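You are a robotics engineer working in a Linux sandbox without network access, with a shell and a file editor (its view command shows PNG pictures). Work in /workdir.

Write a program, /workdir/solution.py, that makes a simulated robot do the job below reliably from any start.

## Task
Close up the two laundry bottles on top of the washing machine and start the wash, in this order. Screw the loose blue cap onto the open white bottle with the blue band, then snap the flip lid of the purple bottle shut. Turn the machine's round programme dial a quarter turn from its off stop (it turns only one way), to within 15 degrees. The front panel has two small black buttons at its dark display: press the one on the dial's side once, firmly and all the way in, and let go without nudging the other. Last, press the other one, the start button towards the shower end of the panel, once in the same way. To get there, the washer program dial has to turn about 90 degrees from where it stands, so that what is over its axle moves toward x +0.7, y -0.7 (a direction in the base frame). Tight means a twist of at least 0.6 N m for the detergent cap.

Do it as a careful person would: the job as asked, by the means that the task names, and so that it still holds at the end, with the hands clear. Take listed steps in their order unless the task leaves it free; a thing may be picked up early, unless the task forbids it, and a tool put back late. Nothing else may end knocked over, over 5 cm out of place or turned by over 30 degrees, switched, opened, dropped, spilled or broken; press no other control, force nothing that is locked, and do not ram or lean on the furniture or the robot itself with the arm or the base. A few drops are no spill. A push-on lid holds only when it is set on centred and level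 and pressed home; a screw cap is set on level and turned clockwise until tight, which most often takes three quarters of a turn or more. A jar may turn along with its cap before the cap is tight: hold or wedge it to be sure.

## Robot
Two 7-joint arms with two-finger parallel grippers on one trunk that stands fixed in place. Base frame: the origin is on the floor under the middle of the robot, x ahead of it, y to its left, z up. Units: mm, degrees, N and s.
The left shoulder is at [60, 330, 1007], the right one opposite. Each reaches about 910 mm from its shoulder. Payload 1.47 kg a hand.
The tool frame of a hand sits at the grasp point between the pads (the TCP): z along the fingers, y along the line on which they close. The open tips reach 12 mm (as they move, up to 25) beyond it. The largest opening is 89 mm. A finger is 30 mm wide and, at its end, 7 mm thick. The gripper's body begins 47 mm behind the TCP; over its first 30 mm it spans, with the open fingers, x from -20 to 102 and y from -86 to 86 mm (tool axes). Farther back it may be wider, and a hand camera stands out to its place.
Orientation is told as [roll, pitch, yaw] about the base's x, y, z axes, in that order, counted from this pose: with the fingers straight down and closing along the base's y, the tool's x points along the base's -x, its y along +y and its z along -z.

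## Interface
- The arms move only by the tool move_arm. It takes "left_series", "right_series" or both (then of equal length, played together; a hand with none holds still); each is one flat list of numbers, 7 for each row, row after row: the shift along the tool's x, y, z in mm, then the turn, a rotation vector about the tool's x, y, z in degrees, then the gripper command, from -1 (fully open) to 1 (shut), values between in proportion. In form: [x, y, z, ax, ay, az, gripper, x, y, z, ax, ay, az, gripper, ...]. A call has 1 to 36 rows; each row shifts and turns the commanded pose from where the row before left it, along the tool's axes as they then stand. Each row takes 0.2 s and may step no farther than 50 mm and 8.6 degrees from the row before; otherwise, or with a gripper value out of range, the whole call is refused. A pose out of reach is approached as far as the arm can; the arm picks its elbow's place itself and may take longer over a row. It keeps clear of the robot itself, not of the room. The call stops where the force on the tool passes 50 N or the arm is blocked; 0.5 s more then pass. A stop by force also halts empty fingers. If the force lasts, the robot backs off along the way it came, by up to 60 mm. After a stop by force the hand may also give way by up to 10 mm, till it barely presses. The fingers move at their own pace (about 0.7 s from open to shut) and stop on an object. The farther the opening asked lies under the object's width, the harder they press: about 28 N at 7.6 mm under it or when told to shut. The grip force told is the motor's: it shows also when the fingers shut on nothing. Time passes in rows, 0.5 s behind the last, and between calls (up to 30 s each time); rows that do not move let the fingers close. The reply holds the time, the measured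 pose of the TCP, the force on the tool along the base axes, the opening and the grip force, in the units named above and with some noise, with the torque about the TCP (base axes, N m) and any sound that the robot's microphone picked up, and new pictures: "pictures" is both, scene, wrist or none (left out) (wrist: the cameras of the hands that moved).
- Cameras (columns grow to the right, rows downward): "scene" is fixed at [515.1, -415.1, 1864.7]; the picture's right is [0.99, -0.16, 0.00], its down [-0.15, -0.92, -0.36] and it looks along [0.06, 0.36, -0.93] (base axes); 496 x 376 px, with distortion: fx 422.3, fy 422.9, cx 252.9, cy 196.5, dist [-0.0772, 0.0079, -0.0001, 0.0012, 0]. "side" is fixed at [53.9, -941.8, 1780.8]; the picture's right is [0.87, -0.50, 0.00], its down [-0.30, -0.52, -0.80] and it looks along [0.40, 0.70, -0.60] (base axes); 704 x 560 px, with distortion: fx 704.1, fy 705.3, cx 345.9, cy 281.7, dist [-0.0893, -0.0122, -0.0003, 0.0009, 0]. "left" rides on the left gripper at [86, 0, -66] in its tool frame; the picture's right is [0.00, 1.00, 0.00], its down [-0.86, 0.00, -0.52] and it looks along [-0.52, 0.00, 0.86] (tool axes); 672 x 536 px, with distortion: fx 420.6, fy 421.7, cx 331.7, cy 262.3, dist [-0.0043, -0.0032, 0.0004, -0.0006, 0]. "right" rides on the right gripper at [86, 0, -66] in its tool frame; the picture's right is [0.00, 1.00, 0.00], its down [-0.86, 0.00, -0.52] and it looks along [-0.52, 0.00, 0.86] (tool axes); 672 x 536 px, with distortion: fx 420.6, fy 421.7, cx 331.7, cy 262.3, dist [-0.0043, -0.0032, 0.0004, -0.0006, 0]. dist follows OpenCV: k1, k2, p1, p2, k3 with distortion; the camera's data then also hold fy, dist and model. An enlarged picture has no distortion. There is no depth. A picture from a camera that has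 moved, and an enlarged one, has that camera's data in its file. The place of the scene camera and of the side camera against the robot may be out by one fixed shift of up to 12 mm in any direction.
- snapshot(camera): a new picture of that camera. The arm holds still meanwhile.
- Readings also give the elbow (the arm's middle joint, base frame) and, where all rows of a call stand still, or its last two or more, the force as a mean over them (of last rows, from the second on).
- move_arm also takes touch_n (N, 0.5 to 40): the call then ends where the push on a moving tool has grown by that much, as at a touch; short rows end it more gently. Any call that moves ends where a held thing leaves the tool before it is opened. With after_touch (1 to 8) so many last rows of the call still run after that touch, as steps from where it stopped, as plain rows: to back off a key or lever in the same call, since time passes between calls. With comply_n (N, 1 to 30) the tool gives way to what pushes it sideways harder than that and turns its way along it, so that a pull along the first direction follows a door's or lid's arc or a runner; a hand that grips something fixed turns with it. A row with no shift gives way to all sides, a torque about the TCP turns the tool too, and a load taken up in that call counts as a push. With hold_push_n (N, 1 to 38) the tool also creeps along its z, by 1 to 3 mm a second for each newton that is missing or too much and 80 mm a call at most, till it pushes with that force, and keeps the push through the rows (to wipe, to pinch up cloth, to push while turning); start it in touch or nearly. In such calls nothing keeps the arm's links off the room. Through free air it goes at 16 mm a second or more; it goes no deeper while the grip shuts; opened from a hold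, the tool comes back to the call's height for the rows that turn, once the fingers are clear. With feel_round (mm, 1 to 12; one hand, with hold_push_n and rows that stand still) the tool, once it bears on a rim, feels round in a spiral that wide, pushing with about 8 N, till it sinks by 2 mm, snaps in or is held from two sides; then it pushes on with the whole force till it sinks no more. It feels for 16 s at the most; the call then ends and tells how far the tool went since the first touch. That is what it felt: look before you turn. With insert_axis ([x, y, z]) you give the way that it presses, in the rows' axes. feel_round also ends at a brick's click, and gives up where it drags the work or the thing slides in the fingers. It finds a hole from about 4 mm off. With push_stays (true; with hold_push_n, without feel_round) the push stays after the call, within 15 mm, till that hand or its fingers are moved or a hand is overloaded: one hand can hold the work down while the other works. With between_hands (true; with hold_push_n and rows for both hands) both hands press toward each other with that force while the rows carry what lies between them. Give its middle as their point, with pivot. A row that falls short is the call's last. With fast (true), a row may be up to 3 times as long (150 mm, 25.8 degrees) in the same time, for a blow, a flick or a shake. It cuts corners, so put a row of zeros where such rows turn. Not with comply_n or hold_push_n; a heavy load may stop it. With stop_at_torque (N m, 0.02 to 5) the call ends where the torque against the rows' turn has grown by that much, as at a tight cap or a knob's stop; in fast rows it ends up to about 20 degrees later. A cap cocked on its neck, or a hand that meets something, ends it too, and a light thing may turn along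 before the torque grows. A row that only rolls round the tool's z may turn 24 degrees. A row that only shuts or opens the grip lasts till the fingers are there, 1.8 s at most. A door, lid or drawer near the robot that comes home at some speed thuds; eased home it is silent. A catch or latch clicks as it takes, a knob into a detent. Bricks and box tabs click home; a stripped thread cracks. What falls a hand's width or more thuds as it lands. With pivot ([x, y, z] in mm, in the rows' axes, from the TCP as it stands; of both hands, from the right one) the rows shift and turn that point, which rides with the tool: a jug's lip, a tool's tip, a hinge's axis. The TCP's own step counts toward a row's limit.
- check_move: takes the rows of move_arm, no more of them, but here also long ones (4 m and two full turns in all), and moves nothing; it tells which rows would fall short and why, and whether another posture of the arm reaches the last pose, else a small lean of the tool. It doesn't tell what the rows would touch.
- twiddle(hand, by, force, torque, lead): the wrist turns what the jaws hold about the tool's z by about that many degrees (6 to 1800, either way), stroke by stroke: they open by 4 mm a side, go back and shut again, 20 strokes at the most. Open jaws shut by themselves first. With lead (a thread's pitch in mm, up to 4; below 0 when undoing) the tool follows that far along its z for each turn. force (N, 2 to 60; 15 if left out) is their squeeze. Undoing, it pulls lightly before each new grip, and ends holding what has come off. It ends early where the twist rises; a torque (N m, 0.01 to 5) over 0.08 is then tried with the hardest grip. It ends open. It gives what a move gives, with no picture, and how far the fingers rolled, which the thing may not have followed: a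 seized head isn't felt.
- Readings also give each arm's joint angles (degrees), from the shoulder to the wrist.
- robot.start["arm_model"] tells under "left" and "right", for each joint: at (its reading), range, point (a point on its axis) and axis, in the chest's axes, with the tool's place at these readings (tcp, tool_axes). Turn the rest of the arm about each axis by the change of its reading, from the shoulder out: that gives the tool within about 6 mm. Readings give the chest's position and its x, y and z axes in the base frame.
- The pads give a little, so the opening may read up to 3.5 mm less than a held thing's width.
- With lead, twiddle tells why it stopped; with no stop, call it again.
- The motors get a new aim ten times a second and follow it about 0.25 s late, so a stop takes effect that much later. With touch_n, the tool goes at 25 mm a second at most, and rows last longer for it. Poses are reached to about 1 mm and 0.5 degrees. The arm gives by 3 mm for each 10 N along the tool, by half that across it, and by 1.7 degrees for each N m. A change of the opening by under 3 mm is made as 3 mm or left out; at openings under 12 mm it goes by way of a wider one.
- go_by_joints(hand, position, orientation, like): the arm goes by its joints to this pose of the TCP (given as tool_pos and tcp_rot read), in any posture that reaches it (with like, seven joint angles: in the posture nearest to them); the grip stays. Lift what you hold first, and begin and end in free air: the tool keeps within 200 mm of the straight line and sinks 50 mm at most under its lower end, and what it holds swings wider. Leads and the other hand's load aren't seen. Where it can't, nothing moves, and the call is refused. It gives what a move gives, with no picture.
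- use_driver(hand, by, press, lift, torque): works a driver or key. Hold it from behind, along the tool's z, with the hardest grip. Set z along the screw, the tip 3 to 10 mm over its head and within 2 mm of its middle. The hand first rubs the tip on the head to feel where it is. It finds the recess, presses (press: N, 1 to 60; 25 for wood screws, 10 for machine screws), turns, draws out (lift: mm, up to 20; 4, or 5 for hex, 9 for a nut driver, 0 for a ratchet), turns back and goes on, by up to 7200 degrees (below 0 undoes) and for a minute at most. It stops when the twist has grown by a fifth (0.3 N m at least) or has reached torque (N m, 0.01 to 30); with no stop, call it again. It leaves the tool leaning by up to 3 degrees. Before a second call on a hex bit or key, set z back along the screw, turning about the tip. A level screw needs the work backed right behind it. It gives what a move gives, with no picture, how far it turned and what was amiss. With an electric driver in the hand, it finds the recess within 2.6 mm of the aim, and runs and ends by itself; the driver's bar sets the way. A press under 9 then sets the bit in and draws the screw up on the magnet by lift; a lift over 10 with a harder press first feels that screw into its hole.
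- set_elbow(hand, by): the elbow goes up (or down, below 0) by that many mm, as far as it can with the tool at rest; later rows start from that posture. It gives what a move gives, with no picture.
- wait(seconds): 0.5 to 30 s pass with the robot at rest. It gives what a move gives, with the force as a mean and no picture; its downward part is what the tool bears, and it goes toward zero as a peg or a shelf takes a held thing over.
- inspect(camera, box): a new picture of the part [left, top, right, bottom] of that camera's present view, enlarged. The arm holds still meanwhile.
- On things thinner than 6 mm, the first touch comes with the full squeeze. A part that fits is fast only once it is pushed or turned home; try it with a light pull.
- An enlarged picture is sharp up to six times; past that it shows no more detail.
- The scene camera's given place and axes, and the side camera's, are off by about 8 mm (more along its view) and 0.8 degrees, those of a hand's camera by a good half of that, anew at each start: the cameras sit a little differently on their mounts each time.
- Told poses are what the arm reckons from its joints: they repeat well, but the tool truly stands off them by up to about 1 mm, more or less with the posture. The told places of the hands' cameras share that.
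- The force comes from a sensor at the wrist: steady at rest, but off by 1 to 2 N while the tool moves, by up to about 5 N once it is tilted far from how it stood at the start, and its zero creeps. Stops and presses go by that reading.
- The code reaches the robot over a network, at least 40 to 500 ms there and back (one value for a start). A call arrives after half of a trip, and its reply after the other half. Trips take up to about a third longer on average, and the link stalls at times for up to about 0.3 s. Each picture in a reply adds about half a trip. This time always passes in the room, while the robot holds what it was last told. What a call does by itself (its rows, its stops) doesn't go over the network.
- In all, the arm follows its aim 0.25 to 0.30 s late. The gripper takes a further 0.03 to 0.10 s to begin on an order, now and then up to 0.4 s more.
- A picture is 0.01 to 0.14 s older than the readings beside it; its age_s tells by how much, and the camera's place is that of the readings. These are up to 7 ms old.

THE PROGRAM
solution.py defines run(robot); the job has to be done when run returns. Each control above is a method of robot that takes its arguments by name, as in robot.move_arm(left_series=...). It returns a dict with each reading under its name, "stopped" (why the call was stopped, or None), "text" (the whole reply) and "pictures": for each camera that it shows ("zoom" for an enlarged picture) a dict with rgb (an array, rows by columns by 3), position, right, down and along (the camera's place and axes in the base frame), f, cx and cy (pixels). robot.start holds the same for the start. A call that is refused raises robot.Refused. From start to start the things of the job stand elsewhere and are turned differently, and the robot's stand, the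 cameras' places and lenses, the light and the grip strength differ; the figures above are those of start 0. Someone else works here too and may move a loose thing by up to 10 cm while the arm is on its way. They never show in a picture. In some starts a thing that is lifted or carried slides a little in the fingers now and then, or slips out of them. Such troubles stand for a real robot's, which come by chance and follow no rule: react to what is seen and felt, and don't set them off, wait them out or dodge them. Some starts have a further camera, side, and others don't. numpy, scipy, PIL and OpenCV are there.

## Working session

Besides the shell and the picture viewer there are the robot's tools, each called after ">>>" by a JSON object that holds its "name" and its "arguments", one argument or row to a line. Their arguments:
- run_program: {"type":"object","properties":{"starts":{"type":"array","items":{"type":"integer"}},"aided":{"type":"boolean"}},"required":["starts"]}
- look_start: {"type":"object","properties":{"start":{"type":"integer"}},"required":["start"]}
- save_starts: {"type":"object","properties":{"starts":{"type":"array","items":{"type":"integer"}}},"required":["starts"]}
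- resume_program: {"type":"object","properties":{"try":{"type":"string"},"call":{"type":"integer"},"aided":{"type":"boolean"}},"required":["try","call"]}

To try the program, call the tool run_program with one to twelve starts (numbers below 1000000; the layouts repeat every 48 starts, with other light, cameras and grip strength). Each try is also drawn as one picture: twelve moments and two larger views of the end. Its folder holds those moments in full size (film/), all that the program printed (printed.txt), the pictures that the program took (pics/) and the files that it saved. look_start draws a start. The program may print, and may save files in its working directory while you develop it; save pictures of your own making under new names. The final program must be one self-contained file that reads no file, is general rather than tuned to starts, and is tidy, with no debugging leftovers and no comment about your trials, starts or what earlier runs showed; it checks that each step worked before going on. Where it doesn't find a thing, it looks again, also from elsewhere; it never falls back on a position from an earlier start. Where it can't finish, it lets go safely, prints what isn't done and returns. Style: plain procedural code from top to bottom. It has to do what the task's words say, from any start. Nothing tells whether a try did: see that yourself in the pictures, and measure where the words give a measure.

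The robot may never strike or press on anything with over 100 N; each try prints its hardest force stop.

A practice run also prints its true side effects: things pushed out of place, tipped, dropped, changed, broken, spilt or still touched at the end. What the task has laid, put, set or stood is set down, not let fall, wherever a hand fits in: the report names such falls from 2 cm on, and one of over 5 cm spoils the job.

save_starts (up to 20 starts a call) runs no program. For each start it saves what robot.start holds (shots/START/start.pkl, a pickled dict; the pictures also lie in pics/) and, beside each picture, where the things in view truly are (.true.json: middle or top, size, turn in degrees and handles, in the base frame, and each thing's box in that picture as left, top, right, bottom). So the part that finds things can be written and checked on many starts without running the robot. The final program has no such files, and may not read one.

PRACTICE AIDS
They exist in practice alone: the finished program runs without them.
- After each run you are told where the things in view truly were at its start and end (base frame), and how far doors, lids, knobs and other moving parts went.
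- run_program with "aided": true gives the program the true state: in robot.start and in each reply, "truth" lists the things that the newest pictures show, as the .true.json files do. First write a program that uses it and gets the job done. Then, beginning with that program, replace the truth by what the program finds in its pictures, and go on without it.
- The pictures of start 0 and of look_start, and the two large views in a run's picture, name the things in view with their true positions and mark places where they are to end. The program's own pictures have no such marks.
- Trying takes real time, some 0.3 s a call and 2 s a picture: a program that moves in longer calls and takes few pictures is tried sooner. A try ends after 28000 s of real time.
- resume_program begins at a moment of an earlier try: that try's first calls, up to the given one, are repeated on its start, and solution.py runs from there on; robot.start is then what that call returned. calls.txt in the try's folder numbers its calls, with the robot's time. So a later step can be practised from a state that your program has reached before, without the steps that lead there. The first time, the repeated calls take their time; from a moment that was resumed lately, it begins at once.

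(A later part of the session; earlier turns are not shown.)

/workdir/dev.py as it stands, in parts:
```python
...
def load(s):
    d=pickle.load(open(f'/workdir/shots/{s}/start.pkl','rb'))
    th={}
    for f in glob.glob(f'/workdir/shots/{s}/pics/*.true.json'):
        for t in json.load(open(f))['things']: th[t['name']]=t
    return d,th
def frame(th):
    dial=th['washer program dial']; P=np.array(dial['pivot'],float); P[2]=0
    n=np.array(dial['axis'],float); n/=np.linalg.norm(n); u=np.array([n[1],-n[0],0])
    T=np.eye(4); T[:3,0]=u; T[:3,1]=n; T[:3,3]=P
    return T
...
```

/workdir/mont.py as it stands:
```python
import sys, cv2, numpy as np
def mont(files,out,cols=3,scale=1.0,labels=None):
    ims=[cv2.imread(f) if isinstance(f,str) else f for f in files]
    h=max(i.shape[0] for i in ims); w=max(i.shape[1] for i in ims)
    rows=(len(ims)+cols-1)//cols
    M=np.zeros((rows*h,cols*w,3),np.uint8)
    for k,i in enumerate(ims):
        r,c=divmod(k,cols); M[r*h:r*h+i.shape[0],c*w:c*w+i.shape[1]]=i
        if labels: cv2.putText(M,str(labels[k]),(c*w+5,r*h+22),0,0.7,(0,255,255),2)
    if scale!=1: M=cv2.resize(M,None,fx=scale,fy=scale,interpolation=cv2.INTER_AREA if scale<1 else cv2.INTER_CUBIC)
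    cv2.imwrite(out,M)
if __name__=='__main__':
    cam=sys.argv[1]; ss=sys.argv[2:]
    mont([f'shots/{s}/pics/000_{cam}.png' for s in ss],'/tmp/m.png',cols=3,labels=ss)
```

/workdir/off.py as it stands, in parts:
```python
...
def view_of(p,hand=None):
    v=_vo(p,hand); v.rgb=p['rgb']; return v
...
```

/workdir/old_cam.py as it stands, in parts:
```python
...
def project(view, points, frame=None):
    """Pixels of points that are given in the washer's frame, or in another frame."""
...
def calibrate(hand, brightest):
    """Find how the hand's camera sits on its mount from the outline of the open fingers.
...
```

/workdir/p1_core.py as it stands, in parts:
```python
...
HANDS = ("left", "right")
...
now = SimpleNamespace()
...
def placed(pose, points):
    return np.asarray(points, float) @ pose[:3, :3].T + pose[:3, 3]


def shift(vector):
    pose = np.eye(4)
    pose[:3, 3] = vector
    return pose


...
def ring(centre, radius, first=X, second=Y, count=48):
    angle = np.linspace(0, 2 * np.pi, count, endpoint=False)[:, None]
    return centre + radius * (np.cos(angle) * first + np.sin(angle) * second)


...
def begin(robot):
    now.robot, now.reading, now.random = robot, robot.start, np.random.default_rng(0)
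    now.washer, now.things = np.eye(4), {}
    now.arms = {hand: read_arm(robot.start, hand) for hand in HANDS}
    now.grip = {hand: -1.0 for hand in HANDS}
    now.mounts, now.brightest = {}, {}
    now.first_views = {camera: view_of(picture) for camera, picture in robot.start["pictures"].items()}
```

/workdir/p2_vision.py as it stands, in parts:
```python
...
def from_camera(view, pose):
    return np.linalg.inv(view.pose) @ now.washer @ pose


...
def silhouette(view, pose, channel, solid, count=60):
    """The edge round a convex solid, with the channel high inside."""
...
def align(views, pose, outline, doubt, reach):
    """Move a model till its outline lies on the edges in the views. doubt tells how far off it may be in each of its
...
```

```bash
cd /workdir && cat p2_vision.py && cat dbg.py off.py t16.py
```

```text
# ------------------------------------------------------------------ cameras

NOISE = 1.0
def view_of(picture, hand=None):
    """A picture with its camera (pose in the base frame), its colour channels and the depth of the arms in it."""
    pose = shift(picture["position"])
    pose[:3, :3] = Rotation.from_matrix(np.c_[picture["right"], picture["down"], picture["along"]]).as_matrix()
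    view = SimpleNamespace(pose=pose @ now.mounts.get(hand, np.eye(4)), dist=picture.get("dist", np.zeros(5)),
                           focal=np.array([picture["f"], picture.get("fy", picture["f"])]),
                           centre=np.array([picture["cx"], picture["cy"]]))
    rgb = cv2.GaussianBlur(picture["rgb"].astype(np.float32), (0, 0), 0.7)
    grey = rgb.mean(2)
    white = np.median(rgb[grey >= np.percentile(grey, 65)], axis=0)
    red, green, blue = np.moveaxis(rgb * (white.mean() / white), 2, 0)
    level = rgb.max(2) + 25
    view.grey = grey
    view.channels = {"dark": -np.sqrt(grey / 128), "red": (red - np.maximum(green, blue)) / level,
                     "blue": np.clip(np.minimum(blue - red, 2.5 * (green - red)) / level, 0, 0.4) * 2,
                     "purple": np.clip(np.minimum(red - green, (blue - green) / 1.5) / level, 0, 0.2) * 4}
    view.depth = np.full(grey.shape, 1e5, np.float32)
    spheres = [body_spheres(each, joints(each)[None], opening(each)) for each in HANDS]
    seen = placed(np.linalg.inv(view.pose) @ now.washer, np.concatenate([each[0][0] for each in spheres]))
    for centre, radius in sorted(zip(seen, np.concatenate([each[1] for each in spheres])), key=lambda s: -s[0][2]):
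        if centre[2] > 2 * radius:
            pixel = tuple(int(value) for value in pixels_of(view, centre))
            cv2.circle(view.depth, pixel, int(view.focal[0] * radius / centre[2]), float(centre[2] - radius), -1)
    return view


def pixels_of(view, seen):
    """Pixels of points that are given in the camera's own axes."""
    k1, k2, p1, p2, k3 = view.dist
    x, y = (np.clip(seen[..., axis] / np.maximum(seen[..., 2], 1.0), -1.3, 1.3) for axis in (0, 1))
    square = x * x + y * y
    swell = 1 + square * (k1 + square * (k2 + square * k3)) + 2 * p1 * y + 2 * p2 * x
    return np.stack([x * swell + p2 * square, y * swell + p1 * square], -1) * view.focal + view.centre


def from_camera(view, pose):
    return np.linalg.inv(view.pose) @ now.washer @ pose


def project(view, pose, points):
    return pixels_of(view, placed(from_camera(view, pose), points))


def eye(view, pose):
    """The camera's place in the frame of a thing."""
    return np.linalg.inv(from_camera(view, pose))[:3, 3]


def lookup(view, channel, seen):
    """The channel's values at points in the camera's axes; not a number where they are hidden or out of view."""
    column, row = np.moveaxis(np.rint(pixels_of(view, seen)).astype(int), -1, 0)
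    height, width = view.grey.shape
    inside = (column >= 3) & (column < width - 3) & (row >= 3) & (row < height - 3) & (seen[..., 2] > 20)
    column, row = column * inside, row * inside
    return np.where(inside & (view.depth[row, column] > seen[..., 2]), view.channels[channel][row, column], np.nan)


def snapshot(camera):
    return view_of(call("snapshot", camera=camera)["pictures"][camera], camera)


# ------------------------------------------------------------------ fitting models to pictures

def standing(places, height):
    """Upright poses from rows of x, y and turn."""
    poses = np.tile(shift((0, 0, height)), (len(places), 1, 1))
    poses[:, :2, 3] = places[:, :2]
    poses[:, :3, :3] = Rotation.from_euler("z", places[:, 2], degrees=True).as_matrix()
    return poses


def contrast(views, poses, probes):
    """How well a model fits at each pose. Each probe is a channel, points that are high in it,
    as many points that are low in it, a weight, and the side from which it shows (or None)."""
    total = np.zeros(len(poses))
    for view in views:
        frames = from_camera(view, poses).astype(np.float32)
        eyes = -np.einsum("nji,nj->ni", frames[:, :3, :3], frames[:, :3, 3])
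        for channel, high, low, weight, side in probes:
            seen = np.float32([high, low])[:, None] @ frames[:, :3, :3].transpose(0, 2, 1) + frames[:, None, :3, 3]
            steps = np.tanh(4 * np.subtract(*lookup(view, channel, seen)))
            if side is not None:
                steps *= ((eyes[:, None] - high) * side).sum(-1) > 40
            total += weight * np.nan_to_num(steps).mean(1)
    return total


def search(views, places, height, probes, spread, count=3):
    """The few best, distinct upright poses for a model near the given places (x, y, turn)."""
    def scores_at(some):
        return np.concatenate([contrast(views, standing(part, height), probes)
                               for part in np.array_split(some, 1 + len(some) // 4000)])

    scores = scores_at(places)
    best = np.argsort(-scores)[:80]
    places, scores = places[best], scores[best]
    for scale in (0.6, 0.5, 0.35, 0.25, 0.15):
        tried = places + scale * np.array(spread) * now.random.normal(size=(12, *places.shape))
        tried[0] = places
        scores = scores_at(tried.reshape(-1, 3)).reshape(12, -1)
        places, scores = tried[scores.argmax(0), np.arange(len(places))], scores.max(0)
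    found = []
    for pose in standing(places[np.argsort(-scores)], height):
        if all(np.abs(placed(pose, 30 * X) - placed(other, 30 * X)).max() > 15 for other in found):
            found.append(pose)
    return found[:count]


def line(first, last, count):
    return np.linspace(first, last, count)


def edge_along(view, pose, channel, points, inward):
    """An edge along a run of points, with the channel high on the side towards which inward leads."""
    pixels = project(view, pose, points)
    along = np.gradient(pixels, axis=0)
    normals = along[:, ::-1] * (1, -1) / (np.linalg.norm(along, axis=1, keepdims=True) + 1e-9)
    normals *= np.sign(((pixels - project(view, pose, points + inward)) * normals).sum(1, keepdims=True))
    return channel, points, normals


def silhouette(view, pose, channel, solid, count=60):
    """The edge round a convex solid, with the channel high inside."""
    pixels = project(view, pose, solid)
    hull = cv2.convexHull(pixels.astype(np.float32), returnPoints=False)[:, 0]
    hull = np.r_[hull, hull[0]]
    length = np.r_[0, np.cumsum(np.linalg.norm(np.diff(pixels[hull], axis=0), axis=1))]
    points = np.stack([np.interp(np.linspace(0, length[-1], count, endpoint=False), length, column)
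                       for column in solid[hull].T], 1)
    return edge_along(view, pose, channel, points, 0.05 * (solid.mean(0) - points))


def find_edges(view, pose, channel, points, normals, reach):
    """Look across an edge, up to reach pixels each way, for the steepest fall of the channel.
    Returns the points in view, their normals, the edge's pixels and whether it is distinct there."""
    visible = ~np.isnan(lookup(view, channel, placed(from_camera(view, pose), points)))
    points, normals, offsets = points[visible], normals[visible], np.arange(-reach - 1, reach + 1.1, 0.25)
    across = project(view, pose, points)[:, None] + offsets[:, None] * normals[:, None]
    values = map_coordinates(view.channels[channel], [across[..., 1], across[..., 0]], order=1, mode="nearest")
    fall, offsets = values[:, :-8] - values[:, 8:], offsets[4:-4]
    peak = (fall * np.exp(-0.7 * (offsets / reach) ** 2)).argmax(1)
    height = fall[np.arange(len(peak)), peak]
    weights = np.clip(fall - 0.6 * height[:, None], 0, None) * (np.abs(offsets - offsets[peak, None]) <= 2) + 1e-9
    offset = (weights * offsets).sum(1) / weights.sum(1)
    return points, normals, project(view, pose, points) + offset[:, None] * normals, height > 0.035


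def align(views, pose, outline, doubt, reach):
    """Move a model till its outline lies on the edges in the views. doubt tells how far off it may be in each of its
    three shifts and three turns, reach how far (mm) to look. Returns the pose and how much of each edge was met."""
    def moved(values):
        change = shift(values[:3] * doubt[:3])
        change[:3, :3] = Rotation.from_rotvec(values[3:6] * doubt[3:], degrees=True).as_matrix()
        return pose @ change

    def misses(values):
        return [((project(view, moved(values), points) - pixels) * normals).sum(1) + 0.3 * values[6]
                for view, points, normals, pixels, _ in edges]

    values = np.zeros(7)
    for part in (1, 0.6, 0.3, 0.15, 0):
        edges, guess = [], moved(values)
        for view in views:
            for channel, points, normals in outline(view, guess):
                distance = np.linalg.norm(points.mean(0) - eye(view, guess))
                pixels = np.clip(part * reach * view.focal[0] / distance, 2.5, 50)
                edges.append((view, *find_edges(view, guess, channel, points, normals, pixels)))
        distinct = np.concatenate([edge[-1] for edge in edges])
        values = least_squares(lambda v: np.r_[np.arctan(np.concatenate(misses(v))[distinct] / (NOISE + 4 * part)), v],
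                               values, ftol=1e-4).x
    met = [(edge[-1] & (np.abs(miss) < 1.6)).sum() for edge, miss in zip(edges, misses(values))]
    in_view = [len(edge[-1]) for edge in edges]
    met, in_view = (np.reshape(each, (len(views), -1)).sum(0) for each in (met, in_view))
    return moved(values), met / np.maximum(in_view, 20)


# ------------------------------------------------------------------ the hands' cameras and the washer

def calibrate(hand, grey):
    """Find how a hand's camera really sits on its mount, from the open fingers against a bright ground."""
    now.brightest[hand] = np.maximum(now.brightest.get(hand, 0), grey)
    view = SimpleNamespace(**vars(now.first_views[hand]))
    view.pose, view.depth = now.washer, np.full(grey.shape, np.inf)
    view.channels = {"dark": -cv2.GaussianBlur(now.brightest[hand], (0, 0), 0.3) / 400}

    def outline(_, pose):
        runs = [(line(first, last, count) * (1, side, 1), (5, 47 * side, -5))
                for side in (1, -1) for first, last, count in FINGER_EDGES]
        runs = [(placed(np.linalg.inv(MOUNT), run), placed(np.linalg.inv(MOUNT), middle)) for run, middle in runs]
        parts = [edge_along(view, pose, "dark", run, 0.05 * (middle - run)) for run, middle in runs]
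        return [("dark", np.concatenate([part[1] for part in parts]), np.concatenate([part[2] for part in parts]))]

    pose, (met,) = align([view], np.eye(4), outline, np.array([3, 3, 3, 0.3, 0.3, 0.3]), 6)
    if met > 0.55:
        now.mounts[hand] = np.linalg.inv(pose)
    return met


def display_sides(count):
    (left, right), (low, high) = DISPLAY
    return [(line((left, 0, low + 4), (left, 0, high - 4), count // 2), X),
            (line((right, 0, low + 4), (right, 0, high - 4), count // 2), -X),
            (line((left + 4, 0, low), (right - 4, 0, low), count), Z),
            (line((left + 4, 0, high), (right - 4, 0, high), count), -Z)]


def top_sides(count):
    left, right = TOP_SIDES
    return [(line((left, 20, TOP), (left, TOP_DEPTH - 30, TOP), count), X),
            (line((right, 20, TOP), (right, TOP_DEPTH - 30, TOP), count), -X),
            (line((left + 20, 0, TOP), (right - 20, 0, TOP), 2 * count), Y)]


def washer_probes(gap):
    """The top is brighter than what lies round it; the display and the door's ring are darker."""
    spokes = ring(np.zeros(3), 1, X, Z, 10)
    return [("dark", np.concatenate([run - gap * inward for run, inward in top_sides(4)]),
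             np.concatenate([run + gap * inward for run, inward in top_sides(4)]), 1.5, None),
            ("dark", np.concatenate([run + gap * inward for run, inward in display_sides(4)]),
             np.concatenate([run - min(gap, 12) * inward for run, inward in display_sides(4)]), 0.7, -Y),
            ("dark", (0, -38, 495) + 200 * spokes, (0, -45, 495) + 165 * spokes, 0.5, -Y)]


def find_washer(views):
    """Returns the washer's pose in the present frame and how well it fits."""
    x, y, facing = np.mgrid[200:1000:40, -800:801:40, 0:360:8].reshape(3, -1)
    in_front = y * np.cos(np.radians(facing)) - x * np.sin(np.radians(facing)) > 100
    places = np.c_[x, y, facing][in_front & (np.hypot(x, y) < 1000)].astype(float)
    rough = search(views, places, 0, washer_probes(25), (40, 40, 8), 12)
    places = np.array([(pose[0, 3], pose[1, 3], np.degrees(np.arctan2(pose[1, 0], pose[0, 0]))) for pose in rough])
    pose = search(views, np.repeat(places, 6, 0), 0, washer_probes(9), (14, 14, 2.5), 1)[0]
    return pose, contrast(views, pose[None], washer_probes(9))[0]


# ---- development logging (not part of the final program)
import pickle as _pk, time as _tm
np.set_printoptions(precision=1, suppress=True, linewidth=200)
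_n = [0]
_plain_call = call
def call(control, **arguments):
    r = _plain_call(control, **arguments)
    _n[0] += 1
    hands = [h for h in HANDS if h + "_series" in arguments or arguments.get("hand") == h]
    opts = {k: v for k, v in arguments.items() if not k.endswith("series") and k not in ("position", "orientation", "like", "hand")}
    if control != "go_by_joints" or r["stopped"]:
        msg = "#%d t%.1f %s %s" % (_n[0], r["time"], control, opts)
        for h in hands:
            msg += " %s p%s F%s T%s w%.1f g%.0f" % (h[0], tool(h)[:3, 3], force(h), np.round(torque(h), 2).tolist(), opening(h), r[h + "_gripper_force"])
        extra = [l for l in r["text"].split("\n") if l.split(":")[0].replace("_", " ").split(" ")[0] not in ("left", "right", "chest", "time", "taken") and l.strip() and "shown in" not in l and "stopped" not in l]
        print(msg, "STOP " + str(r["stopped"])[:110] if r["stopped"] else "", " | ".join(extra)[:400])
    if r.get("pictures"):
        _pk.dump(dict(r, washer=now.washer, things=dict(now.things), mounts=dict(now.mounts)), open("s%03d.pkl" % _n[0], "wb"))
    return r
def truth(name=None):
    out = {}
    for t in now.reading.get("truth") or []:
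        if t["name"] in ("detergent bottle", "detergent cap", "wool wash", "wool wash flip lid") or name or t.get("now"):
          out[t["name"]] = (placed(to_washer(), t["centre"]).round(1).tolist(), {k: t[k] for k in ("yaw", "tilt", "now") if k in t})
    return out if name is None else out.get(name)
def true_frame(robot):
    dial = [t for t in robot.start["truth"] if t["name"] == "washer program dial"][0]
    n = unit(dial["axis"]); T = np.eye(4); T[:3, 0] = n[1], -n[0], 0; T[:3, 1] = n; T[:2, 3] = dial["pivot"][:2]
    return T
def resume(robot, s):
    d = _pk.load(open("/workdir/shots/%d/start.pkl" % s, "rb")); here = robot.start
    robot.start = d; begin(robot); now.reading = {**d, **here}
    now.grip = {h: 1 - 2 * opening(h) / FULL_OPENING for h in HANDS}
    import json, glob
    things = [t for f in glob.glob("/workdir/shots/%d/pics/*.true.json" % s) for t in json.load(open(f))["things"]]
    now.washer = true_frame(SimpleNamespace(start={"truth": things}))
# offline harness
import time, sys
from dev import load, frame
import glob,pickle
for _f in sorted(glob.glob('/workdir/p[0-9]*.py')): exec(compile(open(_f).read(),_f,'exec'))
np.set_printoptions(precision=1,suppress=True,linewidth=170)
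def setup(s):
    d,th=load(s); begin(SimpleNamespace(start=d)); now.reading=dict(d); now.washer=frame(th)
    now.things={'bottle':placed(to_washer(),th['detergent bottle']['centre']),'cap':np.array([-47,96,861.]),'purple':np.array([93,165,1083.]),'lid':np.array([93,195,1100.])}
    return d,th
def put(hand,q,width=None):
    P=now.washer@tool_poses(hand,q)[0]@turn(Y,180)
    now.reading[hand+'_joint angles']=list(q); now.reading[hand+'_tool_pos']=list(P[:3,3]); now.reading[hand+'_tcp_rot']=list(Rotation.from_matrix(P[:3,:3]).as_euler('xyz',degrees=True))
    if width is not None: now.reading[hand+'_grip_width']=width
def why(hand,q,width=None,touch=(),carried=(),n=4):
    centres,radii,links=body_spheres(hand,np.atleast_2d(q),opening(hand) if width is None else width); c=centres[0]; out=[]
    for name,low,high,r in FURNITURE+loose_things():
        if name in carried: continue
        g=box_distance(c,low,high)-r-radii; g[links==0]=999
        if name in touch: g[:PAD_SPHERES]=999
        out.append((round(g.min(),1),name,int(g.argmin()),int(links[g.argmin()])))
    for k,(low,high,r) in enumerate(TRUNK):
        g=box_distance(placed(now.washer,c),low,high)-r-10-radii; g[links==0]=999; out.append((round(g.min(),1),'trunk%d'%k,int(g.argmin()),int(links[g.argmin()])))
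    o=other_hand(hand); oc,orr,_=body_spheres(o,joints(o)[None],opening(o)); g=sphere_gaps(c,radii,oc[0],orr)-15; out.append((round(g.min(),1),'other',int(g.min(1).argmin()),int(links[g.min(1).argmin()])))
    hand_end=(links==6)&(np.arange(len(links))>=PAD_SPHERES//2)
    for k,(far,near,spare) in enumerate(((links>=4,links<=1,10),(links==6,(links==2)|(links==3),5),(hand_end&(radii<30),links==4,-10))):
        out.append((round(sphere_gaps(c[far],radii[far],c[near],radii[near]).min()-spare,1),'self%d'%k))
    return [tuple(float(x) if isinstance(x,np.floating) else x for x in o) for o in sorted(out,key=lambda o:o[0])[:n]]
from dev import grid
from mont import mont
def orth(v,o,a,b,na,nb,step,every=20):
    A,B=np.meshgrid(np.arange(na)*step,np.arange(nb)*step)
    P=np.array(o,float)+A[...,None]*np.array(a,float)+B[...,None]*np.array(b,float)
    uv=project(v,np.eye(4),P).astype(np.float32); im=cv2.remap(v.rgb,uv[...,0],uv[...,1],cv2.INTER_CUBIC)
    i=int(np.abs(a).argmax()); j=int(np.abs(b).argmax())
    return grid(im,o[i],o[j],a[i],b[j],step,every)
def snap(run,n):
    r=pickle.load(open(glob.glob(f'/workdir/runs/{run}*')[0]+f'/s{n:03d}.pkl','rb')); return r

_vo=view_of
def view_of(p,hand=None):
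    v=_vo(p,hand); v.rgb=p['rgb']; return v
def yaw(P): return np.degrees(np.arctan2(P[1,0],P[0,0]))

def restore(run,n,s=None):
    """state of a logged snapshot"""
    folder=glob.glob(f'/workdir/runs/{run}*')[0]; r=snap(run,n)
    d=pickle.load(open(folder+'/start.pkl','rb')) if os.path.exists(folder+'/start.pkl') else load(int(folder.split('start')[-1]))[0]
    begin(SimpleNamespace(start=d))
    if 'mounts' in r: now.mounts=r['mounts']
    else:
        for h in HANDS: calibrate(h,d['pictures'][h]['rgb'].mean(2).astype(np.float32))
    now.reading=r; now.washer=r['washer']; now.things=dict(r['things'])
    cam=list(r['pictures'])[0]; return view_of(r['pictures'][cam],cam)
import os
from off import *
np.set_printoptions(precision=2)
M=[];rows={}
for s in range(48):
    d,th=load(s); begin(SimpleNamespace(start=d))
    for h in HANDS:
        met=calibrate(h,d['pictures'][h]['rgb'].mean(2).astype(np.float32)); m=now.mounts.get(h)
        if m is None: print(s,h,met); continue
        M.append((*m[:3,3],*Rotation.from_matrix(m[:3,:3]).as_rotvec(degrees=True),met))
    now.washer=frame(th)
    for h in HANDS:
        if h not in now.mounts: continue
        v=view_of(d['pictures'][h],h); e=eye(v,np.eye(4))
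        sides=[('top%d'%k,run,-inw) for k,(run,inw) in enumerate(top_sides(20))]
        if e[1]<-80: sides+=[('disp%d'%k,run,inw) for k,(run,inw) in enumerate(display_sides(30))]
        for name,run,inw in sides:
            pts,n,px,ok=find_edges(v,np.eye(4),*edge_along(v,np.eye(4),'dark',run,inw),8)
            if ok.sum()<6: continue
            per=((project(v,np.eye(4),pts+inw)-project(v,np.eye(4),pts))*n).sum(1)
            off=((px-project(v,np.eye(4),pts))*n).sum(1)/per
            rows.setdefault((name,h,e[0]<-298 if name=='top0' else e[1]<0 if name=='top2' else 0),[]).append(np.median(off[ok])*inw.sum())
        # cap
        pose=shift((-46.7,96.2,861))
        solid=np.r_[ring(-11*Z,21.2),ring(11*Z,21.2)]
        P,met=align([v],pose,lambda vv,pp:[silhouette(vv,pp,'blue',solid)],np.array([8,8,0,0,0,0.]),10)
        if met[0]>0.6:
            ray=P[:3,3]-e; err=P[:3,3]-pose[:3,3]; rows.setdefault(('cap',h,'u'),[]).append(err[0]); rows.setdefault(('cap',h,'v'),[]).append(err[1])
            v0=view_of(d['pictures'][h]); P,met=align([v0],pose,lambda vv,pp:[silhouette(vv,pp,'blue',solid)],np.array([8,8,0,0,0,0.]),14); err=P[:3,3]-pose[:3,3]
            rows.setdefault(('cap uncal',h,'u'),[]).append(err[0]); rows.setdefault(('cap uncal',h,'v'),[]).append(err[1])
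M=np.array(M); print(len(M),M.mean(0),M.std(0),np.sort(M[:,6])[:10])
for k,v in sorted(rows.items()): print(k,len(v),np.round([np.median(v),1.48*np.median(np.abs(v-np.median(v))),np.abs(v-np.median(v)).max()],1))
```

```bash
cd /workdir && cat old_cam.py && cat dev.py && cat t17.py && cat e4.py e5.py && export OMP_NUM_THREADS=1 OPENBLAS_NUM_THREADS=1 && time python t16.py
```

```text
# ------------------------------------------------------------------ cameras

# Edges of one open finger as its hand's camera sees them, in the tool frame: two ends, number of samples.
FINGER_EDGES = [((13.66, 52.35, 10.79), (13.68, 52.40, -0.19), 8), ((13.69, 53.42, -6.19), (13.73, 53.50, -21.16), 10),
                ((13.36, 51.50, 12.61), (13.36, 48.50, 12.61), 4), ((10.99, 44.53, 12.00), (-10.01, 44.56, 11.99), 12),
                ((-15.05, 44.34, 5.97), (-15.07, 44.28, -20.04), 14)]


def view_of(picture, hand=None):
    """A picture with its camera's pose in the base frame; a hand's camera is set right on its mount."""
    pose = shift(picture["position"])
    pose[:3, :3] = Rotation.from_matrix(np.c_[picture["right"], picture["down"], picture["along"]]).as_matrix()
    view = SimpleNamespace(rgb=picture["rgb"].astype(np.float32), pose=pose, hand=hand, dist=picture.get("dist"),
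                           focal=np.array([picture["f"], picture.get("fy", picture["f"])]),
                           centre=np.array([picture["cx"], picture["cy"]]))
    return nudged(view, now.mount_error[hand]) if hand else view


def nudged(view, error):
    """The view with its camera shifted and turned by six values, in the camera's own axes."""
    change = shift(error[:3])
    change[:3, :3] = Rotation.from_rotvec(error[3:6], degrees=True).as_matrix()
    return SimpleNamespace(**{**vars(view), "pose": view.pose @ change})


def project(view, points, frame=None):
    """Pixels of points that are given in the washer's frame, or in another frame."""
    seen = placed(np.linalg.inv(view.pose) @ (now.washer if frame is None else frame), points)
    flat = seen[..., :2] / np.maximum(seen[..., 2:], 1.0)
    if view.dist is not None:
        k1, k2, p1, p2, k3 = view.dist
        x, y = np.moveaxis(np.clip(flat, -1.3, 1.3), -1, 0)
        square = x * x + y * y
        flat = flat * (1 + square * (k1 + square * (k2 + square * k3)))[..., None] + np.stack(
            [2 * p1 * x * y + p2 * (square + 2 * x * x), 2 * p2 * x * y + p1 * (square + 2 * y * y)], -1)
    return view.centre + view.focal * flat


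def eye(view):
    return placed(to_washer(), view.pose[:3, 3])


def on_plane(view, pixels, axis, level):
    """Where the rays through the pixels meet the plane on which one coordinate has this level."""
    matrix = np.array([[view.focal[0], 0, view.centre[0]], [0, view.focal[1], view.centre[1]], [0, 0, 1]])
    pixels = np.asarray(pixels, float)
    flat = cv2.undistortPoints(pixels.reshape(-1, 1, 2), matrix, None if view.dist is None else np.array(view.dist))
    rays = np.c_[flat[:, 0], np.ones(len(flat))] @ (to_washer() @ view.pose)[:3, :3].T
    points = eye(view) + rays * ((level - eye(view)[axis]) / rays[:, axis])[:, None]
    return points.reshape(*pixels.shape[:-1], 3)


def in_picture(view, pixels, border=2):
    height, width = view.rgb.shape[:2]
    return ((pixels > border) & (pixels < np.array([width, height]) - 1 - border)).all(-1)


def sample(image, pixels):
    return map_coordinates(image, [pixels[..., 1], pixels[..., 0]], order=1, mode="nearest")


def calibrate(hand, brightest):
    """Find how the hand's camera sits on its mount from the outline of the open fingers.
    brightest holds, for each pixel, the most light that it has shown so far. Returns the share of the outline seen."""
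    told = view_of(now.robot.start["pictures"][hand])
    frame = shift(now.robot.start[hand + "_tool_pos"]) @ turn(Y, 180)
    frame[:3, :3] = Rotation.from_euler("xyz", now.robot.start[hand + "_tcp_rot"], degrees=True).as_matrix() \
        @ frame[:3, :3]
    points = np.concatenate([np.linspace(first, last, count) * (1, side, 1)
                             for side in (1, -1) for first, last, count in FINGER_EDGES])
    ways = np.concatenate([np.tile(np.subtract(last, first) * (1, side, 1), (count, 1))
                           for side in (1, -1) for first, last, count in FINGER_EDGES])
    middles = np.c_[np.full(len(points), 5), 47 * np.sign(points[:, 1]), np.full(len(points), -5)]
    grey, error = cv2.GaussianBlur(brightest, (0, 0), 0.7), np.zeros(7)
    for reach in (24, 12, 6, 3, 3):
        view = nudged(told, error)
        pixels = project(view, points, frame)
        along = project(view, points + 0.01 * ways, frame) - pixels
        normals = along[:, ::-1] * (1, -1) / np.linalg.norm(along, axis=1, keepdims=True)
        normals *= np.sign(((pixels - project(view, middles, frame)) * normals).sum(1, keepdims=True))
        offsets = np.arange(-reach, reach + 0.01, 0.25)
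        light = sample(grey, pixels[:, None] + offsets[:, None] * normals[:, None])
        rise = np.gradient(light, axis=1) * (np.minimum.accumulate(light, 1) < 60) \
            * (np.maximum.accumulate(light, 1) <= light + 1) / (light + 20 if reach > 4 else 1)
        weights = np.clip(rise - 0.5 * rise.max(1, keepdims=True), 0, None) \
            * (np.abs(np.arange(len(offsets)) - rise.argmax(1)[:, None]) <= 8)
        edges = pixels + ((weights * offsets).sum(1) / (weights.sum(1) + 1e-9))[:, None] * normals
        seen = (light[:, -1] - light[:, 0] > 60) & (light[:, 0] < 60)

        def misfit(values):
            off = ((project(nudged(told, values), points, frame) - edges) * normals).sum(1) + values[6]
            return np.r_[off[seen] / 0.3, 2 * values / (3, 3, 3, 0.3, 0.3, 0.3, 0.3)]

        error = least_squares(misfit, error, loss="soft_l1").x
    share = (np.abs(misfit(error)[:-7]) < 2).sum() / len(points)
    if share > 0.5:
        now.mount_error[hand] = error
    return share
import pickle, json, glob, os, numpy as np, cv2
from mont import mont
def load(s):
    d=pickle.load(open(f'/workdir/shots/{s}/start.pkl','rb'))
    th={}
    for f in glob.glob(f'/workdir/shots/{s}/pics/*.true.json'):
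        for t in json.load(open(f))['things']: th[t['name']]=t
    return d,th
def frame(th):
    dial=th['washer program dial']; P=np.array(dial['pivot'],float); P[2]=0
    n=np.array(dial['axis'],float); n/=np.linalg.norm(n); u=np.array([n[1],-n[0],0])
    T=np.eye(4); T[:3,0]=u; T[:3,1]=n; T[:3,3]=P
    return T
def tf(T,P): return np.asarray(P,float)@T[:3,:3].T+T[:3,3]
def proj(c,P):
    q=np.asarray(P,float)-np.array(c['position'])
    z=q@np.array(c['along']); x=q@np.array(c['right'])/z; y=q@np.array(c['down'])/z
    if c.get('dist') is not None:
        k1,k2,p1,p2,k3=c['dist']; r2=x*x+y*y; g=1+k1*r2+k2*r2*r2+k3*r2**3
        x,y=x*g+2*p1*x*y+p2*(r2+2*x*x), y*g+p1*(r2+2*y*y)+2*p2*x*y
    return np.stack([c['cx']+c['f']*x,c['cy']+c.get('fy',c['f'])*y],-1)
def ortho(c,T,o,a,b,na,nb,step):
    A,B=np.meshgrid(np.arange(na)*step,np.arange(nb)*step)
    P=np.array(o,float)+A[...,None]*np.array(a,float)+B[...,None]*np.array(b,float)
    uv=proj(c,tf(T,P)).astype(np.float32)
    return cv2.remap(c['rgb'],uv[...,0],uv[...,1],cv2.INTER_CUBIC)
def grid(im,o0,o1,s0,s1,step,every=50):
    im=np.ascontiguousarray(im[...,::-1])
    h,w=im.shape[:2]
    for k in range(-2000,2500,every):
        x=int(round((k-o0)*s0/step)); y=int(round((k-o1)*s1/step))
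        if 0<=x<w: cv2.line(im,(x,0),(x,12),(0,255,255),1); cv2.putText(im,str(k),(x-12,24),0,0.35,(0,0,255),1); im[::6,x]=(0,200,0)
        if 0<=y<h: cv2.line(im,(0,y),(12,y),(0,255,255),1); cv2.putText(im,str(k),(14,y+4),0,0.35,(0,0,255),1); im[y,::6]=(0,200,0)
    return im
from off import *
ims=[]
def facing(v,c,z0,z1,half,step,near=0):
    e=eye(v,np.eye(4)); f=unit(np.r_[(e-c)[:2],0]); a=np.cross(Z,f)
    A,B=np.meshgrid(np.arange(-half,half,step),np.arange(z1,z0,-step))
    P=np.r_[c[:2],0]+near*f+A[...,None]*a+B[...,None]*Z
    uv=project(v,np.eye(4),P).astype(np.float32); im=cv2.remap(v.rgb,uv[...,0],uv[...,1],cv2.INTER_CUBIC); print(e)
    return grid(im,-half,z1,1,-1,step,10)
v=restore('011',33); c=np.array([-169,130.8,0])
ims+=[facing(v,c,840,1050,55,.25),facing(v,c,840,1050,55,.25,35.6)]
d,th=setup(0); pic=lambda n:list(pickle.load(open(f'runs/004_start0/{n}.pkl','rb'))['pictures'].values())[0]
calibrate('right',np.max([pic(n)['rgb'].mean(2) for n in ('a1','a7','a9')],0).astype(np.float32))
now.reading['right_joint angles']=[0,0,0,10,0,0,0]
v=view_of(pic('a9'),'right'); c=np.array([92.7,165.8,0]); ims+=[facing(v,c,925,1135,55,.25)]
v=view_of(pic('a10'),'right'); ims+=[facing(v,c,1035,1135,30,.12)]
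mont(ims,'/tmp/m.png',cols=4)
def backed(pose, distance): return pose @ shift((0, 0, -distance))
def run(robot):
    begin(robot); now.washer = true_frame(robot); print(truth())
    B = np.array(truth("detergent bottle")[0]); C = np.array([-46.7, 96.2, 861.])
    now.things = {"bottle": B, "cap": C, "purple": np.array([93, 165, 1083.]), "lid": np.array([93, 195, 1100.])}
    for h in HANDS: print(calibrate(h, robot.start["pictures"][h]["rgb"].mean(2).astype(np.float32)), now.mount_error[h])
    set_opening("left", 64)
    G = [aimed((C[0], C[1], 877.5), h, 90) for h in range(0, 360, 15)]
    p = enter(choose("left", [[backed(g, 110), g] for g in G], touch=("cap","washer"))); print(p.index, p.gap, p.entry)
    call("snapshot", camera="left"); print(truth())
    glide("left", backed(p.route[1], 30)); call("snapshot", camera="left"); print(truth())
    glide("left", p.route[1], touch_n=8)
    set_opening("left", 0); print(now.reading["text"])
    call("snapshot", camera="left"); print(truth())
    del now.things["cap"]
    glide("left", p.route[0]); call("snapshot", camera="left"); print(truth())
    G = [aimed((B[0], B[1], MOUTH_Z + 5), h, 90) for h in range(0, 360, 15)]
    pl = enter(choose("left", [[backed(g, 90), g] for g in G], touch=("bottle",))); print(pl.index, pl.gap, pl.entry)
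    call("snapshot", camera="left"); print(truth())
    G = [aimed((B[0], B[1], 930), h, 0) for h in range(-40, 80, 10)]
    p = enter(choose("right", [[backed(g, 110), g] for g in G], touch=("bottle",), carried=("bottle",))); print(p.index, p.gap, p.entry)
    call("snapshot", camera="right"); print(truth())
    glide("right", p.route[1], touch_n=6); call("snapshot", camera="right")
    set_opening("right", 0); call("snapshot", camera="side"); print(truth())
    glide("left", backed(pl.route[1], 40)); call("snapshot", camera="left"); print(truth())
    glide("left", backed(pl.route[1], -10), touch_n=4); call("snapshot", camera="left"); print(truth())
    play("left", np.zeros((4, 6)), hold_push_n=10, feel_round=4); print(now.reading["text"]); call("snapshot", camera="left"); print(truth())
    call("inspect", camera="side", box=[250,150,450,330])
    call("twiddle", hand="left", by=720, force=20, torque=0.9, lead=3); print(now.reading["text"])
    call("snapshot", camera="left"); print(truth())
    now.grip["left"] = 1 - 2 * 64 / 89
    glide("left", backed(tool("left"), 80)); call("snapshot", camera="left"); print(truth())
    glide("right", shift((0, 0, 4)) @ tool("right"), shift((-70, 0, 4)) @ tool("right"))
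    glide("right", shift((0, 0, -8)) @ tool("right"), touch_n=5)
    set_opening("right", 89); glide("right", backed(tool("right"), 110)); call("snapshot", camera="right"); print(truth())
def backed(pose, distance): return pose @ shift((0, 0, -distance))
def corner_at(point, heading, dip, roll, push):
    pose = aimed((0, 0, 0), heading, dip, roll)
    corners = placed(pose, [(x, y, tip_reach(0)) for x in (-15, 15) for y in (-7, 7)])
    depth = corners @ push
    return shift(point - corners[depth > depth.max() - 1].mean(0)) @ pose
def run(robot):
    begin(robot); now.washer = true_frame(robot); print(truth())
    B = np.array(truth("detergent bottle")[0]); C = np.array([-46.7, 96.2, 861.])
    now.things = {"bottle": B, "cap": C, "purple": np.array([93, 165, 1083.]), "lid": np.array([93, 195, 1100.])}
    set_opening("left", 0)
    H = np.array([93, 185.5, 1083.])
    def edge(a, r=32, t=8):
        a = np.radians(a); return H + np.array([6, -r * np.cos(a) + t * np.sin(a), r * np.sin(a) + t * np.cos(a)])
    routes = []
    for heading in (65, 75, 85, 95):
        for dip in (5, 12, 20):
            off = placed(aimed((0, 0, 0), heading, dip), (-15, 7, tip_reach(0)))
            P = [aimed(edge(a) - off, heading, dip) for a in (130, 110, 90, 70, 50, 30, 15)]
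            P[0] = shift((0, 8, 0)) @ P[0]
            routes.append([backed(P[0], 70)] + P)
    p = enter(choose("left", routes, touch=("lid", "purple"))); print(p.index, p.gap, p.entry)
    call("snapshot", camera="left"); print(truth())
    glide("left", *p.route[1:], step=5, touch_n=4)
    for k in range(14):
        glide("left", shift((0, 0, -4)) @ tool("left"), step=2); print(truth(), tool("left")[:3, 2])
        if force("left")[2] > 36: break
    print(now.reading.keys())
    glide("left", shift((0, 0, 60)) @ tool("left")); glide("left", backed(tool("left"), 90)); call("snapshot", camera="left"); print(truth())
    set_opening("right", 66)
    D = np.array([0, -20., 783]); routes = []
    for dip in (0, 15, 30):
        for a0 in (-60, -45, -30):
            g = turn(Y, a0, D) @ backed(aimed(D, 0, dip), 15); e = turn(Y, 90, D) @ g
            routes.append([backed(g, 70), g, turn(Y, 30, D) @ g, turn(Y, 60, D) @ g, e, backed(e, 60)])
    p = enter(choose("right", routes, touch=("dial",), least=2)); print(p.index, p.gap, p.entry)
    call("snapshot", camera="right")
    glide("right", p.route[1], touch_n=5); call("snapshot", camera="right")
    set_opening("right", 0)
    for k in range(6):
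        glide("right", turn(Y, 15 * k + 15, D) @ p.route[1], angle=5); call("snapshot", camera="right"); print(truth("washer program dial"))
    set_opening("right", 66); glide("right", p.route[-1]); call("snapshot", camera="right"); print(truth())
    set_opening("right", 0)
    for u in (135, 248):
        routes = [[shift((0, -d, 0)) @ corner_at((u, -3.5, 758), h, dip, r, Y) for d in (90, 12, 0)] for h in (-20, 20, 35) for dip in (15, 25) for r in (0, 90, -90)]
        p = enter(choose("right", routes, touch=("washer",))); print(p.index, p.gap, p.entry)
        call("snapshot", camera="right")
        glide("right", shift((0, -6, 0)) @ p.route[2], touch_n=5)
        goal = tool("right")
        for k in range(22):
            play("right", [np.r_[tool("right")[:3, :3].T @ Y * (1 if k < 12 else 2), 0, 0, 0]])
            if force("right")[1] < -30: break
            if k % 2: call("snapshot", camera="right"); print(truth())
        glide("right", p.route[0]); call("snapshot", camera="right")
3 left 0.37209302325581395
31 left 0.45454545454545453
32 left 0.4
32 right 0.5416666666666666
35 left 0.2608695652173913
37 left 0.40217391304347827
40 right 0.4318181818181818
42 right 0.43617021276595747
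46 left 0.3191489361702128
87 [ 0.1  -0.06 -0.13 -0.02  0.04 -0.06  0.94] [1.99 2.41 4.64 0.25 0.26 0.29 0.08] [0.63 0.65 0.75 0.76 0.79 0.8  0.8  0.81 0.82 0.85]
('cap', 'left', 'u') 35 [ 0.1  2.4 12.6]
('cap', 'left', 'v') 35 [0.1 1.7 7. ]
('cap', 'right', 'u') 42 [1.1 2.2 7. ]
('cap', 'right', 'v') 42 [-1.   4.5  7.6]
('cap uncal', 'left', 'u') 35 [ 1.5  4.2 15. ]
('cap uncal', 'left', 'v') 35 [-0.8  5.1  8.9]
('cap uncal', 'right', 'u') 42 [0.7 3.4 9.1]
('cap uncal', 'right', 'v') 42 [-3.5  4.6 16.1]
('disp0', 'left', 0) 9 [ 0.7  3.9 14.7]
('disp0', 'right', 0) 45 [1.8 5.8 9.8]
('disp1', 'left', 0) 4 [ 4.1 10.7 13.2]
('disp1', 'right', 0) 44 [ 0.9  7.5 16.2]
('disp2', 'left', 0) 9 [-0.7 10.6 29.7]
('disp2', 'right', 0) 45 [-0.7  9.1 17.3]
('disp3', 'left', 0) 7 [-7.8 11.6 18.9]
('disp3', 'right', 0) 44 [-2.8  6.8 16.8]
('top0', 'left', np.False_) 8 [0.3 1.5 2.5]
('top0', 'left', np.True_) 34 [-1.   2.9  7.6]
('top0', 'right', np.False_) 36 [2.7 2.6 6.7]
('top1', 'left', 0) 20 [-4.6  5.5 16.9]
('top1', 'right', 0) 44 [-4.1  5.8 13.4]
('top2', 'left', np.False_) 10 [2.5 3.  4. ]
('top2', 'left', np.True_) 24 [-1.8  2.1  5.8]
('top2', 'right', np.True_) 45 [-7.5  3.2 14.3]
real	0m27.285s
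user	0m25.345s
sys	0m0.493s
```

View /workdir/start0/pics/000_side.png

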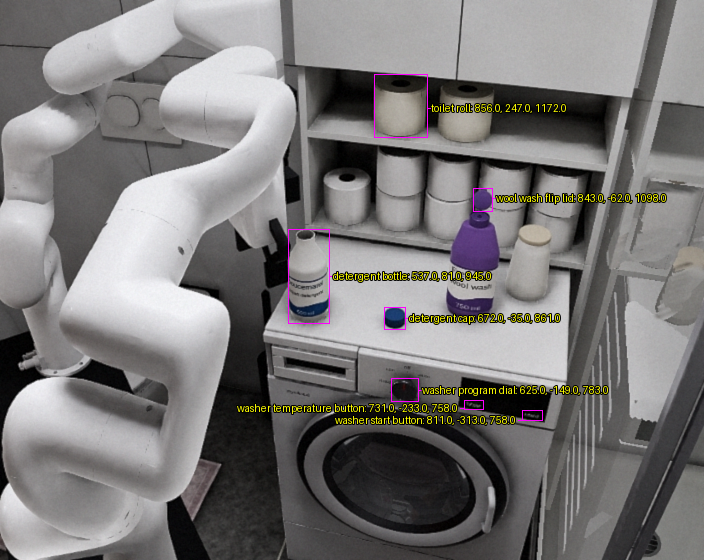

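View /workdir/start0/pics/000_left.png

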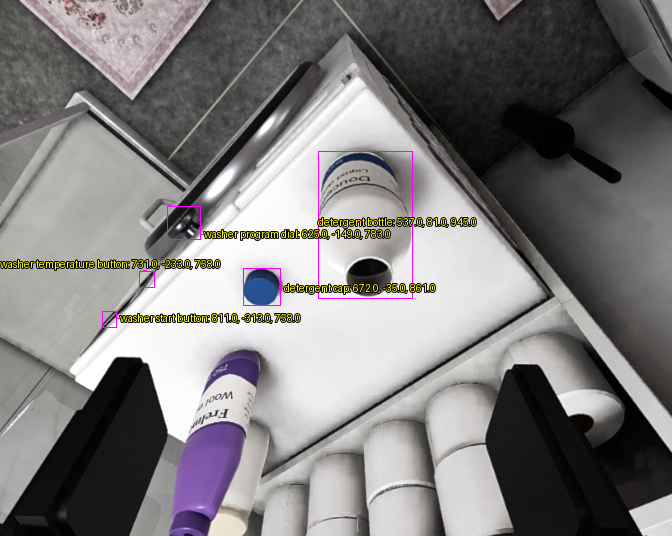

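```bash
cd /workdir && export OMP_NUM_THREADS=1 OPENBLAS_NUM_THREADS=1 && cat > t18.py <<'EOF'
from off import *
np.set_printoptions(precision=2)
import types
old={k:v for k,v in globals().items()}
exec(open('old_cam.py').read(),old)
rows={};M=[]
for s in range(48):
    d,th=load(s); begin(SimpleNamespace(start=d)); now.mount_error={h:np.zeros(7) for h in HANDS}
    new={}
    for h in HANDS:
        g=d['pictures'][h]['rgb'].mean(2).astype(np.float32)
        sh=old['calibrate'](h,g); met=calibrate(h,g); e=now.mount_error[h]
        if sh>0.5:
            C=shift(e[:3]); C[:3,:3]=Rotation.from_rotvec(e[3:6],degrees=True).as_matrix(); new[h]=C; M.append(e)
            if h in now.mounts and s<8: m=now.mounts[h]; print(s,h,round(sh,2),round(met,2),e,np.r_[m[:3,3],Rotation.from_matrix(m[:3,:3]).as_rotvec(degrees=True)])
    now.washer=frame(th); mine=dict(now.mounts)
    for tag,mm in (('old',new),('new',mine),('none',{})):
      now.mounts=mm
      for h in HANDS:
        if h not in new or h not in mine: continue
        v=view_of(d['pictures'][h],h)
        pose=shift((-46.7,96.2,861))
        solid=np.r_[ring(-11*Z,21.2),ring(11*Z,21.2)]
        P,met=align([v],pose,lambda vv,pp:[silhouette(vv,pp,'blue',solid)],np.array([8,8,0,0,0,0.]),14)
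        if met[0]>0.6:
            a,b=project(v,P,np.zeros(3)),project(v,pose,np.zeros(3)); dist=placed(from_camera(v,pose),np.zeros(3))[2]
            rows.setdefault((tag,h),[]).append((a-b)*dist/420)
M=np.array(M);print(M.mean(0),M.std(0))
for k,v in sorted(rows.items()): v=np.array(v); print(k,len(v),v.mean(0),v.std(0),np.abs(v).max(0))
EOF
python t18.py
```

```text
0 left 0.8 0.94 [ 1.45 -2.64  1.77 -0.02 -0.09 -0.99  0.05] [ 0.94 -2.25  1.26  0.12 -0.06 -0.94]
0 right 0.91 1.0 [ 0.82  1.15  1.66 -0.34  0.44 -0.2  -0.12] [ 1.4   1.33  2.11 -0.18  0.25 -0.14]
1 left 0.71 0.88 [ 0.05  2.24  1.85 -0.64  0.61  0.03 -0.09] [-0.03  3.01  1.2  -0.21  0.48  0.08]
1 right 0.9 1.0 [-1.8   2.4  -9.1   0.31 -0.42 -0.14  0.14] [-1.72  1.91 -8.5   0.06 -0.24 -0.08]
2 left 0.6 0.96 [-5.69  6.7  -5.28  3.03  2.22 -0.04  0.18] [-0.65  0.82 -4.58  0.06  0.03  0.19]
2 right 0.86 0.99 [-1.52 -0.66  0.29  0.28 -0.63 -0.    0.08] [-1.73 -0.96  0.89  0.21 -0.41 -0.12]
3 right 0.89 0.99 [ 0.7  -1.39  1.68 -0.58  0.01 -0.36  0.03] [ 1.11 -0.95  1.84 -0.27 -0.02 -0.21]
4 left 0.75 0.93 [-0.04 -2.49  7.55 -0.25  0.15 -0.33 -0.05] [ 0.01 -2.17  6.84 -0.12  0.04 -0.36]
4 right 0.91 1.0 [-0.38 -2.83  1.95  0.31 -0.03  0.02 -0.08] [-0.03 -2.74  2.43  0.19 -0.07 -0.03]
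5 left 0.93 1.0 [ 1.27  1.15 -6.14  0.49  0.74 -0.46 -0.15] [ 1.51  0.91 -6.24  0.16  0.43 -0.23]
5 right 0.82 1.0 [-0.88  0.78  6.57 -1.18  0.03  0.01 -0.15] [-0.68  1.63  6.21 -0.61  0.03  0.1 ]
6 left 0.53 0.65 [-1.16 -1.69  4.36  1.31 -0.14  0.75 -0.57] [-2.32 -3.56  4.87  0.29  0.14  0.5 ]
6 right 0.73 0.9 [ 1.12  2.74  6.86 -1.62  0.22 -0.34 -0.41] [ 2.32  4.26  6.49 -0.48 -0.17 -0.28]
7 left 0.95 1.0 [ 0.25 -0.15 -0.57  0.44  0.05 -0.03  0.18] [-0.13 -0.66 -0.58  0.27  0.03 -0.07]
7 right 0.74 0.87 [ 1.62 -2.1  -7.01  1.13  1.18 -0.05  0.26] [ 3.89 -3.74 -6.03  0.22  0.29  0.2 ]
[ 0.08 -0.1   0.51 -0.01  0.09 -0.06  0.01] [1.87 2.43 5.77 0.71 0.59 0.39 0.19]
('new', 'left') 34 [0.18 0.84] [1.64 2.7 ] [3.65 9.78]
('new', 'right') 42 [-1.54  0.34] [2.9  2.94] [8.56 6.27]
('none', 'left') 34 [-0.8   0.64] [4.07 3.98] [ 9.62 10.86]
('none', 'right') 42 [-2.43  0.13] [4.35 4.58] [13.29 11.72]
('old', 'left') 33 [0.74 1.18] [3.61 4.57] [ 9.84 12.04]
('old', 'right') 42 [-1.83 -0.07] [5.13 6.31] [14.88 15.84]
```

```bash
cd /workdir && cat show.py mont.py log.py && python show.py 011 3 0.75 6 8 13 18 33 35 39 46 48
```

```text
import sys,pickle,glob,os,numpy as np
from mont import mont
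run=glob.glob('runs/'+sys.argv[1]+'*')[0]; cols=int(sys.argv[2]); scale=float(sys.argv[3]); names=sys.argv[4:] or sorted(os.path.basename(f)[1:-4] for f in glob.glob(run+'/s*.pkl'))
ims=[];lab=[]
for n in names:
    r=pickle.load(open(f'{run}/s{int(n):03d}.pkl','rb'))
    for k,p in r['pictures'].items(): ims.append(np.ascontiguousarray(p['rgb'][...,::-1])); lab.append(f'{n} {k}')
mont(ims,'/tmp/m.png',cols=cols,labels=lab,scale=scale)
import sys, cv2, numpy as np
def mont(files,out,cols=3,scale=1.0,labels=None):
    ims=[cv2.imread(f) if isinstance(f,str) else f for f in files]
    h=max(i.shape[0] for i in ims); w=max(i.shape[1] for i in ims)
    rows=(len(ims)+cols-1)//cols
    M=np.zeros((rows*h,cols*w,3),np.uint8)
    for k,i in enumerate(ims):
        r,c=divmod(k,cols); M[r*h:r*h+i.shape[0],c*w:c*w+i.shape[1]]=i
        if labels: cv2.putText(M,str(labels[k]),(c*w+5,r*h+22),0,0.7,(0,255,255),2)
    if scale!=1: M=cv2.resize(M,None,fx=scale,fy=scale,interpolation=cv2.INTER_AREA if scale<1 else cv2.INTER_CUBIC)
    cv2.imwrite(out,M)
if __name__=='__main__':
    cam=sys.argv[1]; ss=sys.argv[2:]
    mont([f'shots/{s}/pics/000_{cam}.png' for s in ss],'/tmp/m.png',cols=3,labels=ss)
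import sys,glob,ast,re
run=glob.glob('runs/'+sys.argv[1]+'*')[0]; last=None
for l in open(run+'/printed.txt'):
    l=l.rstrip()
    if l.startswith("{'"):
        d=ast.literal_eval(l); ch={k:v for k,v in d.items() if last is None or (k in last and last[k]!=v)}
        last={**(last or {}),**d}
        if ch: print('     ',' '.join(f"{k.replace('detergent ','').replace('wool wash','pur').replace('washer ','')}{v[0]}{list(v[1].values())}" for k,v in ch.items()))
    elif re.match(r'#\d+ t[\d.]+ snapshot',l): pass
    else: print(l.replace('move_arm ','').replace('stopped in row','row')[:int(sys.argv[2]) if len(sys.argv)>2 else 200])
```

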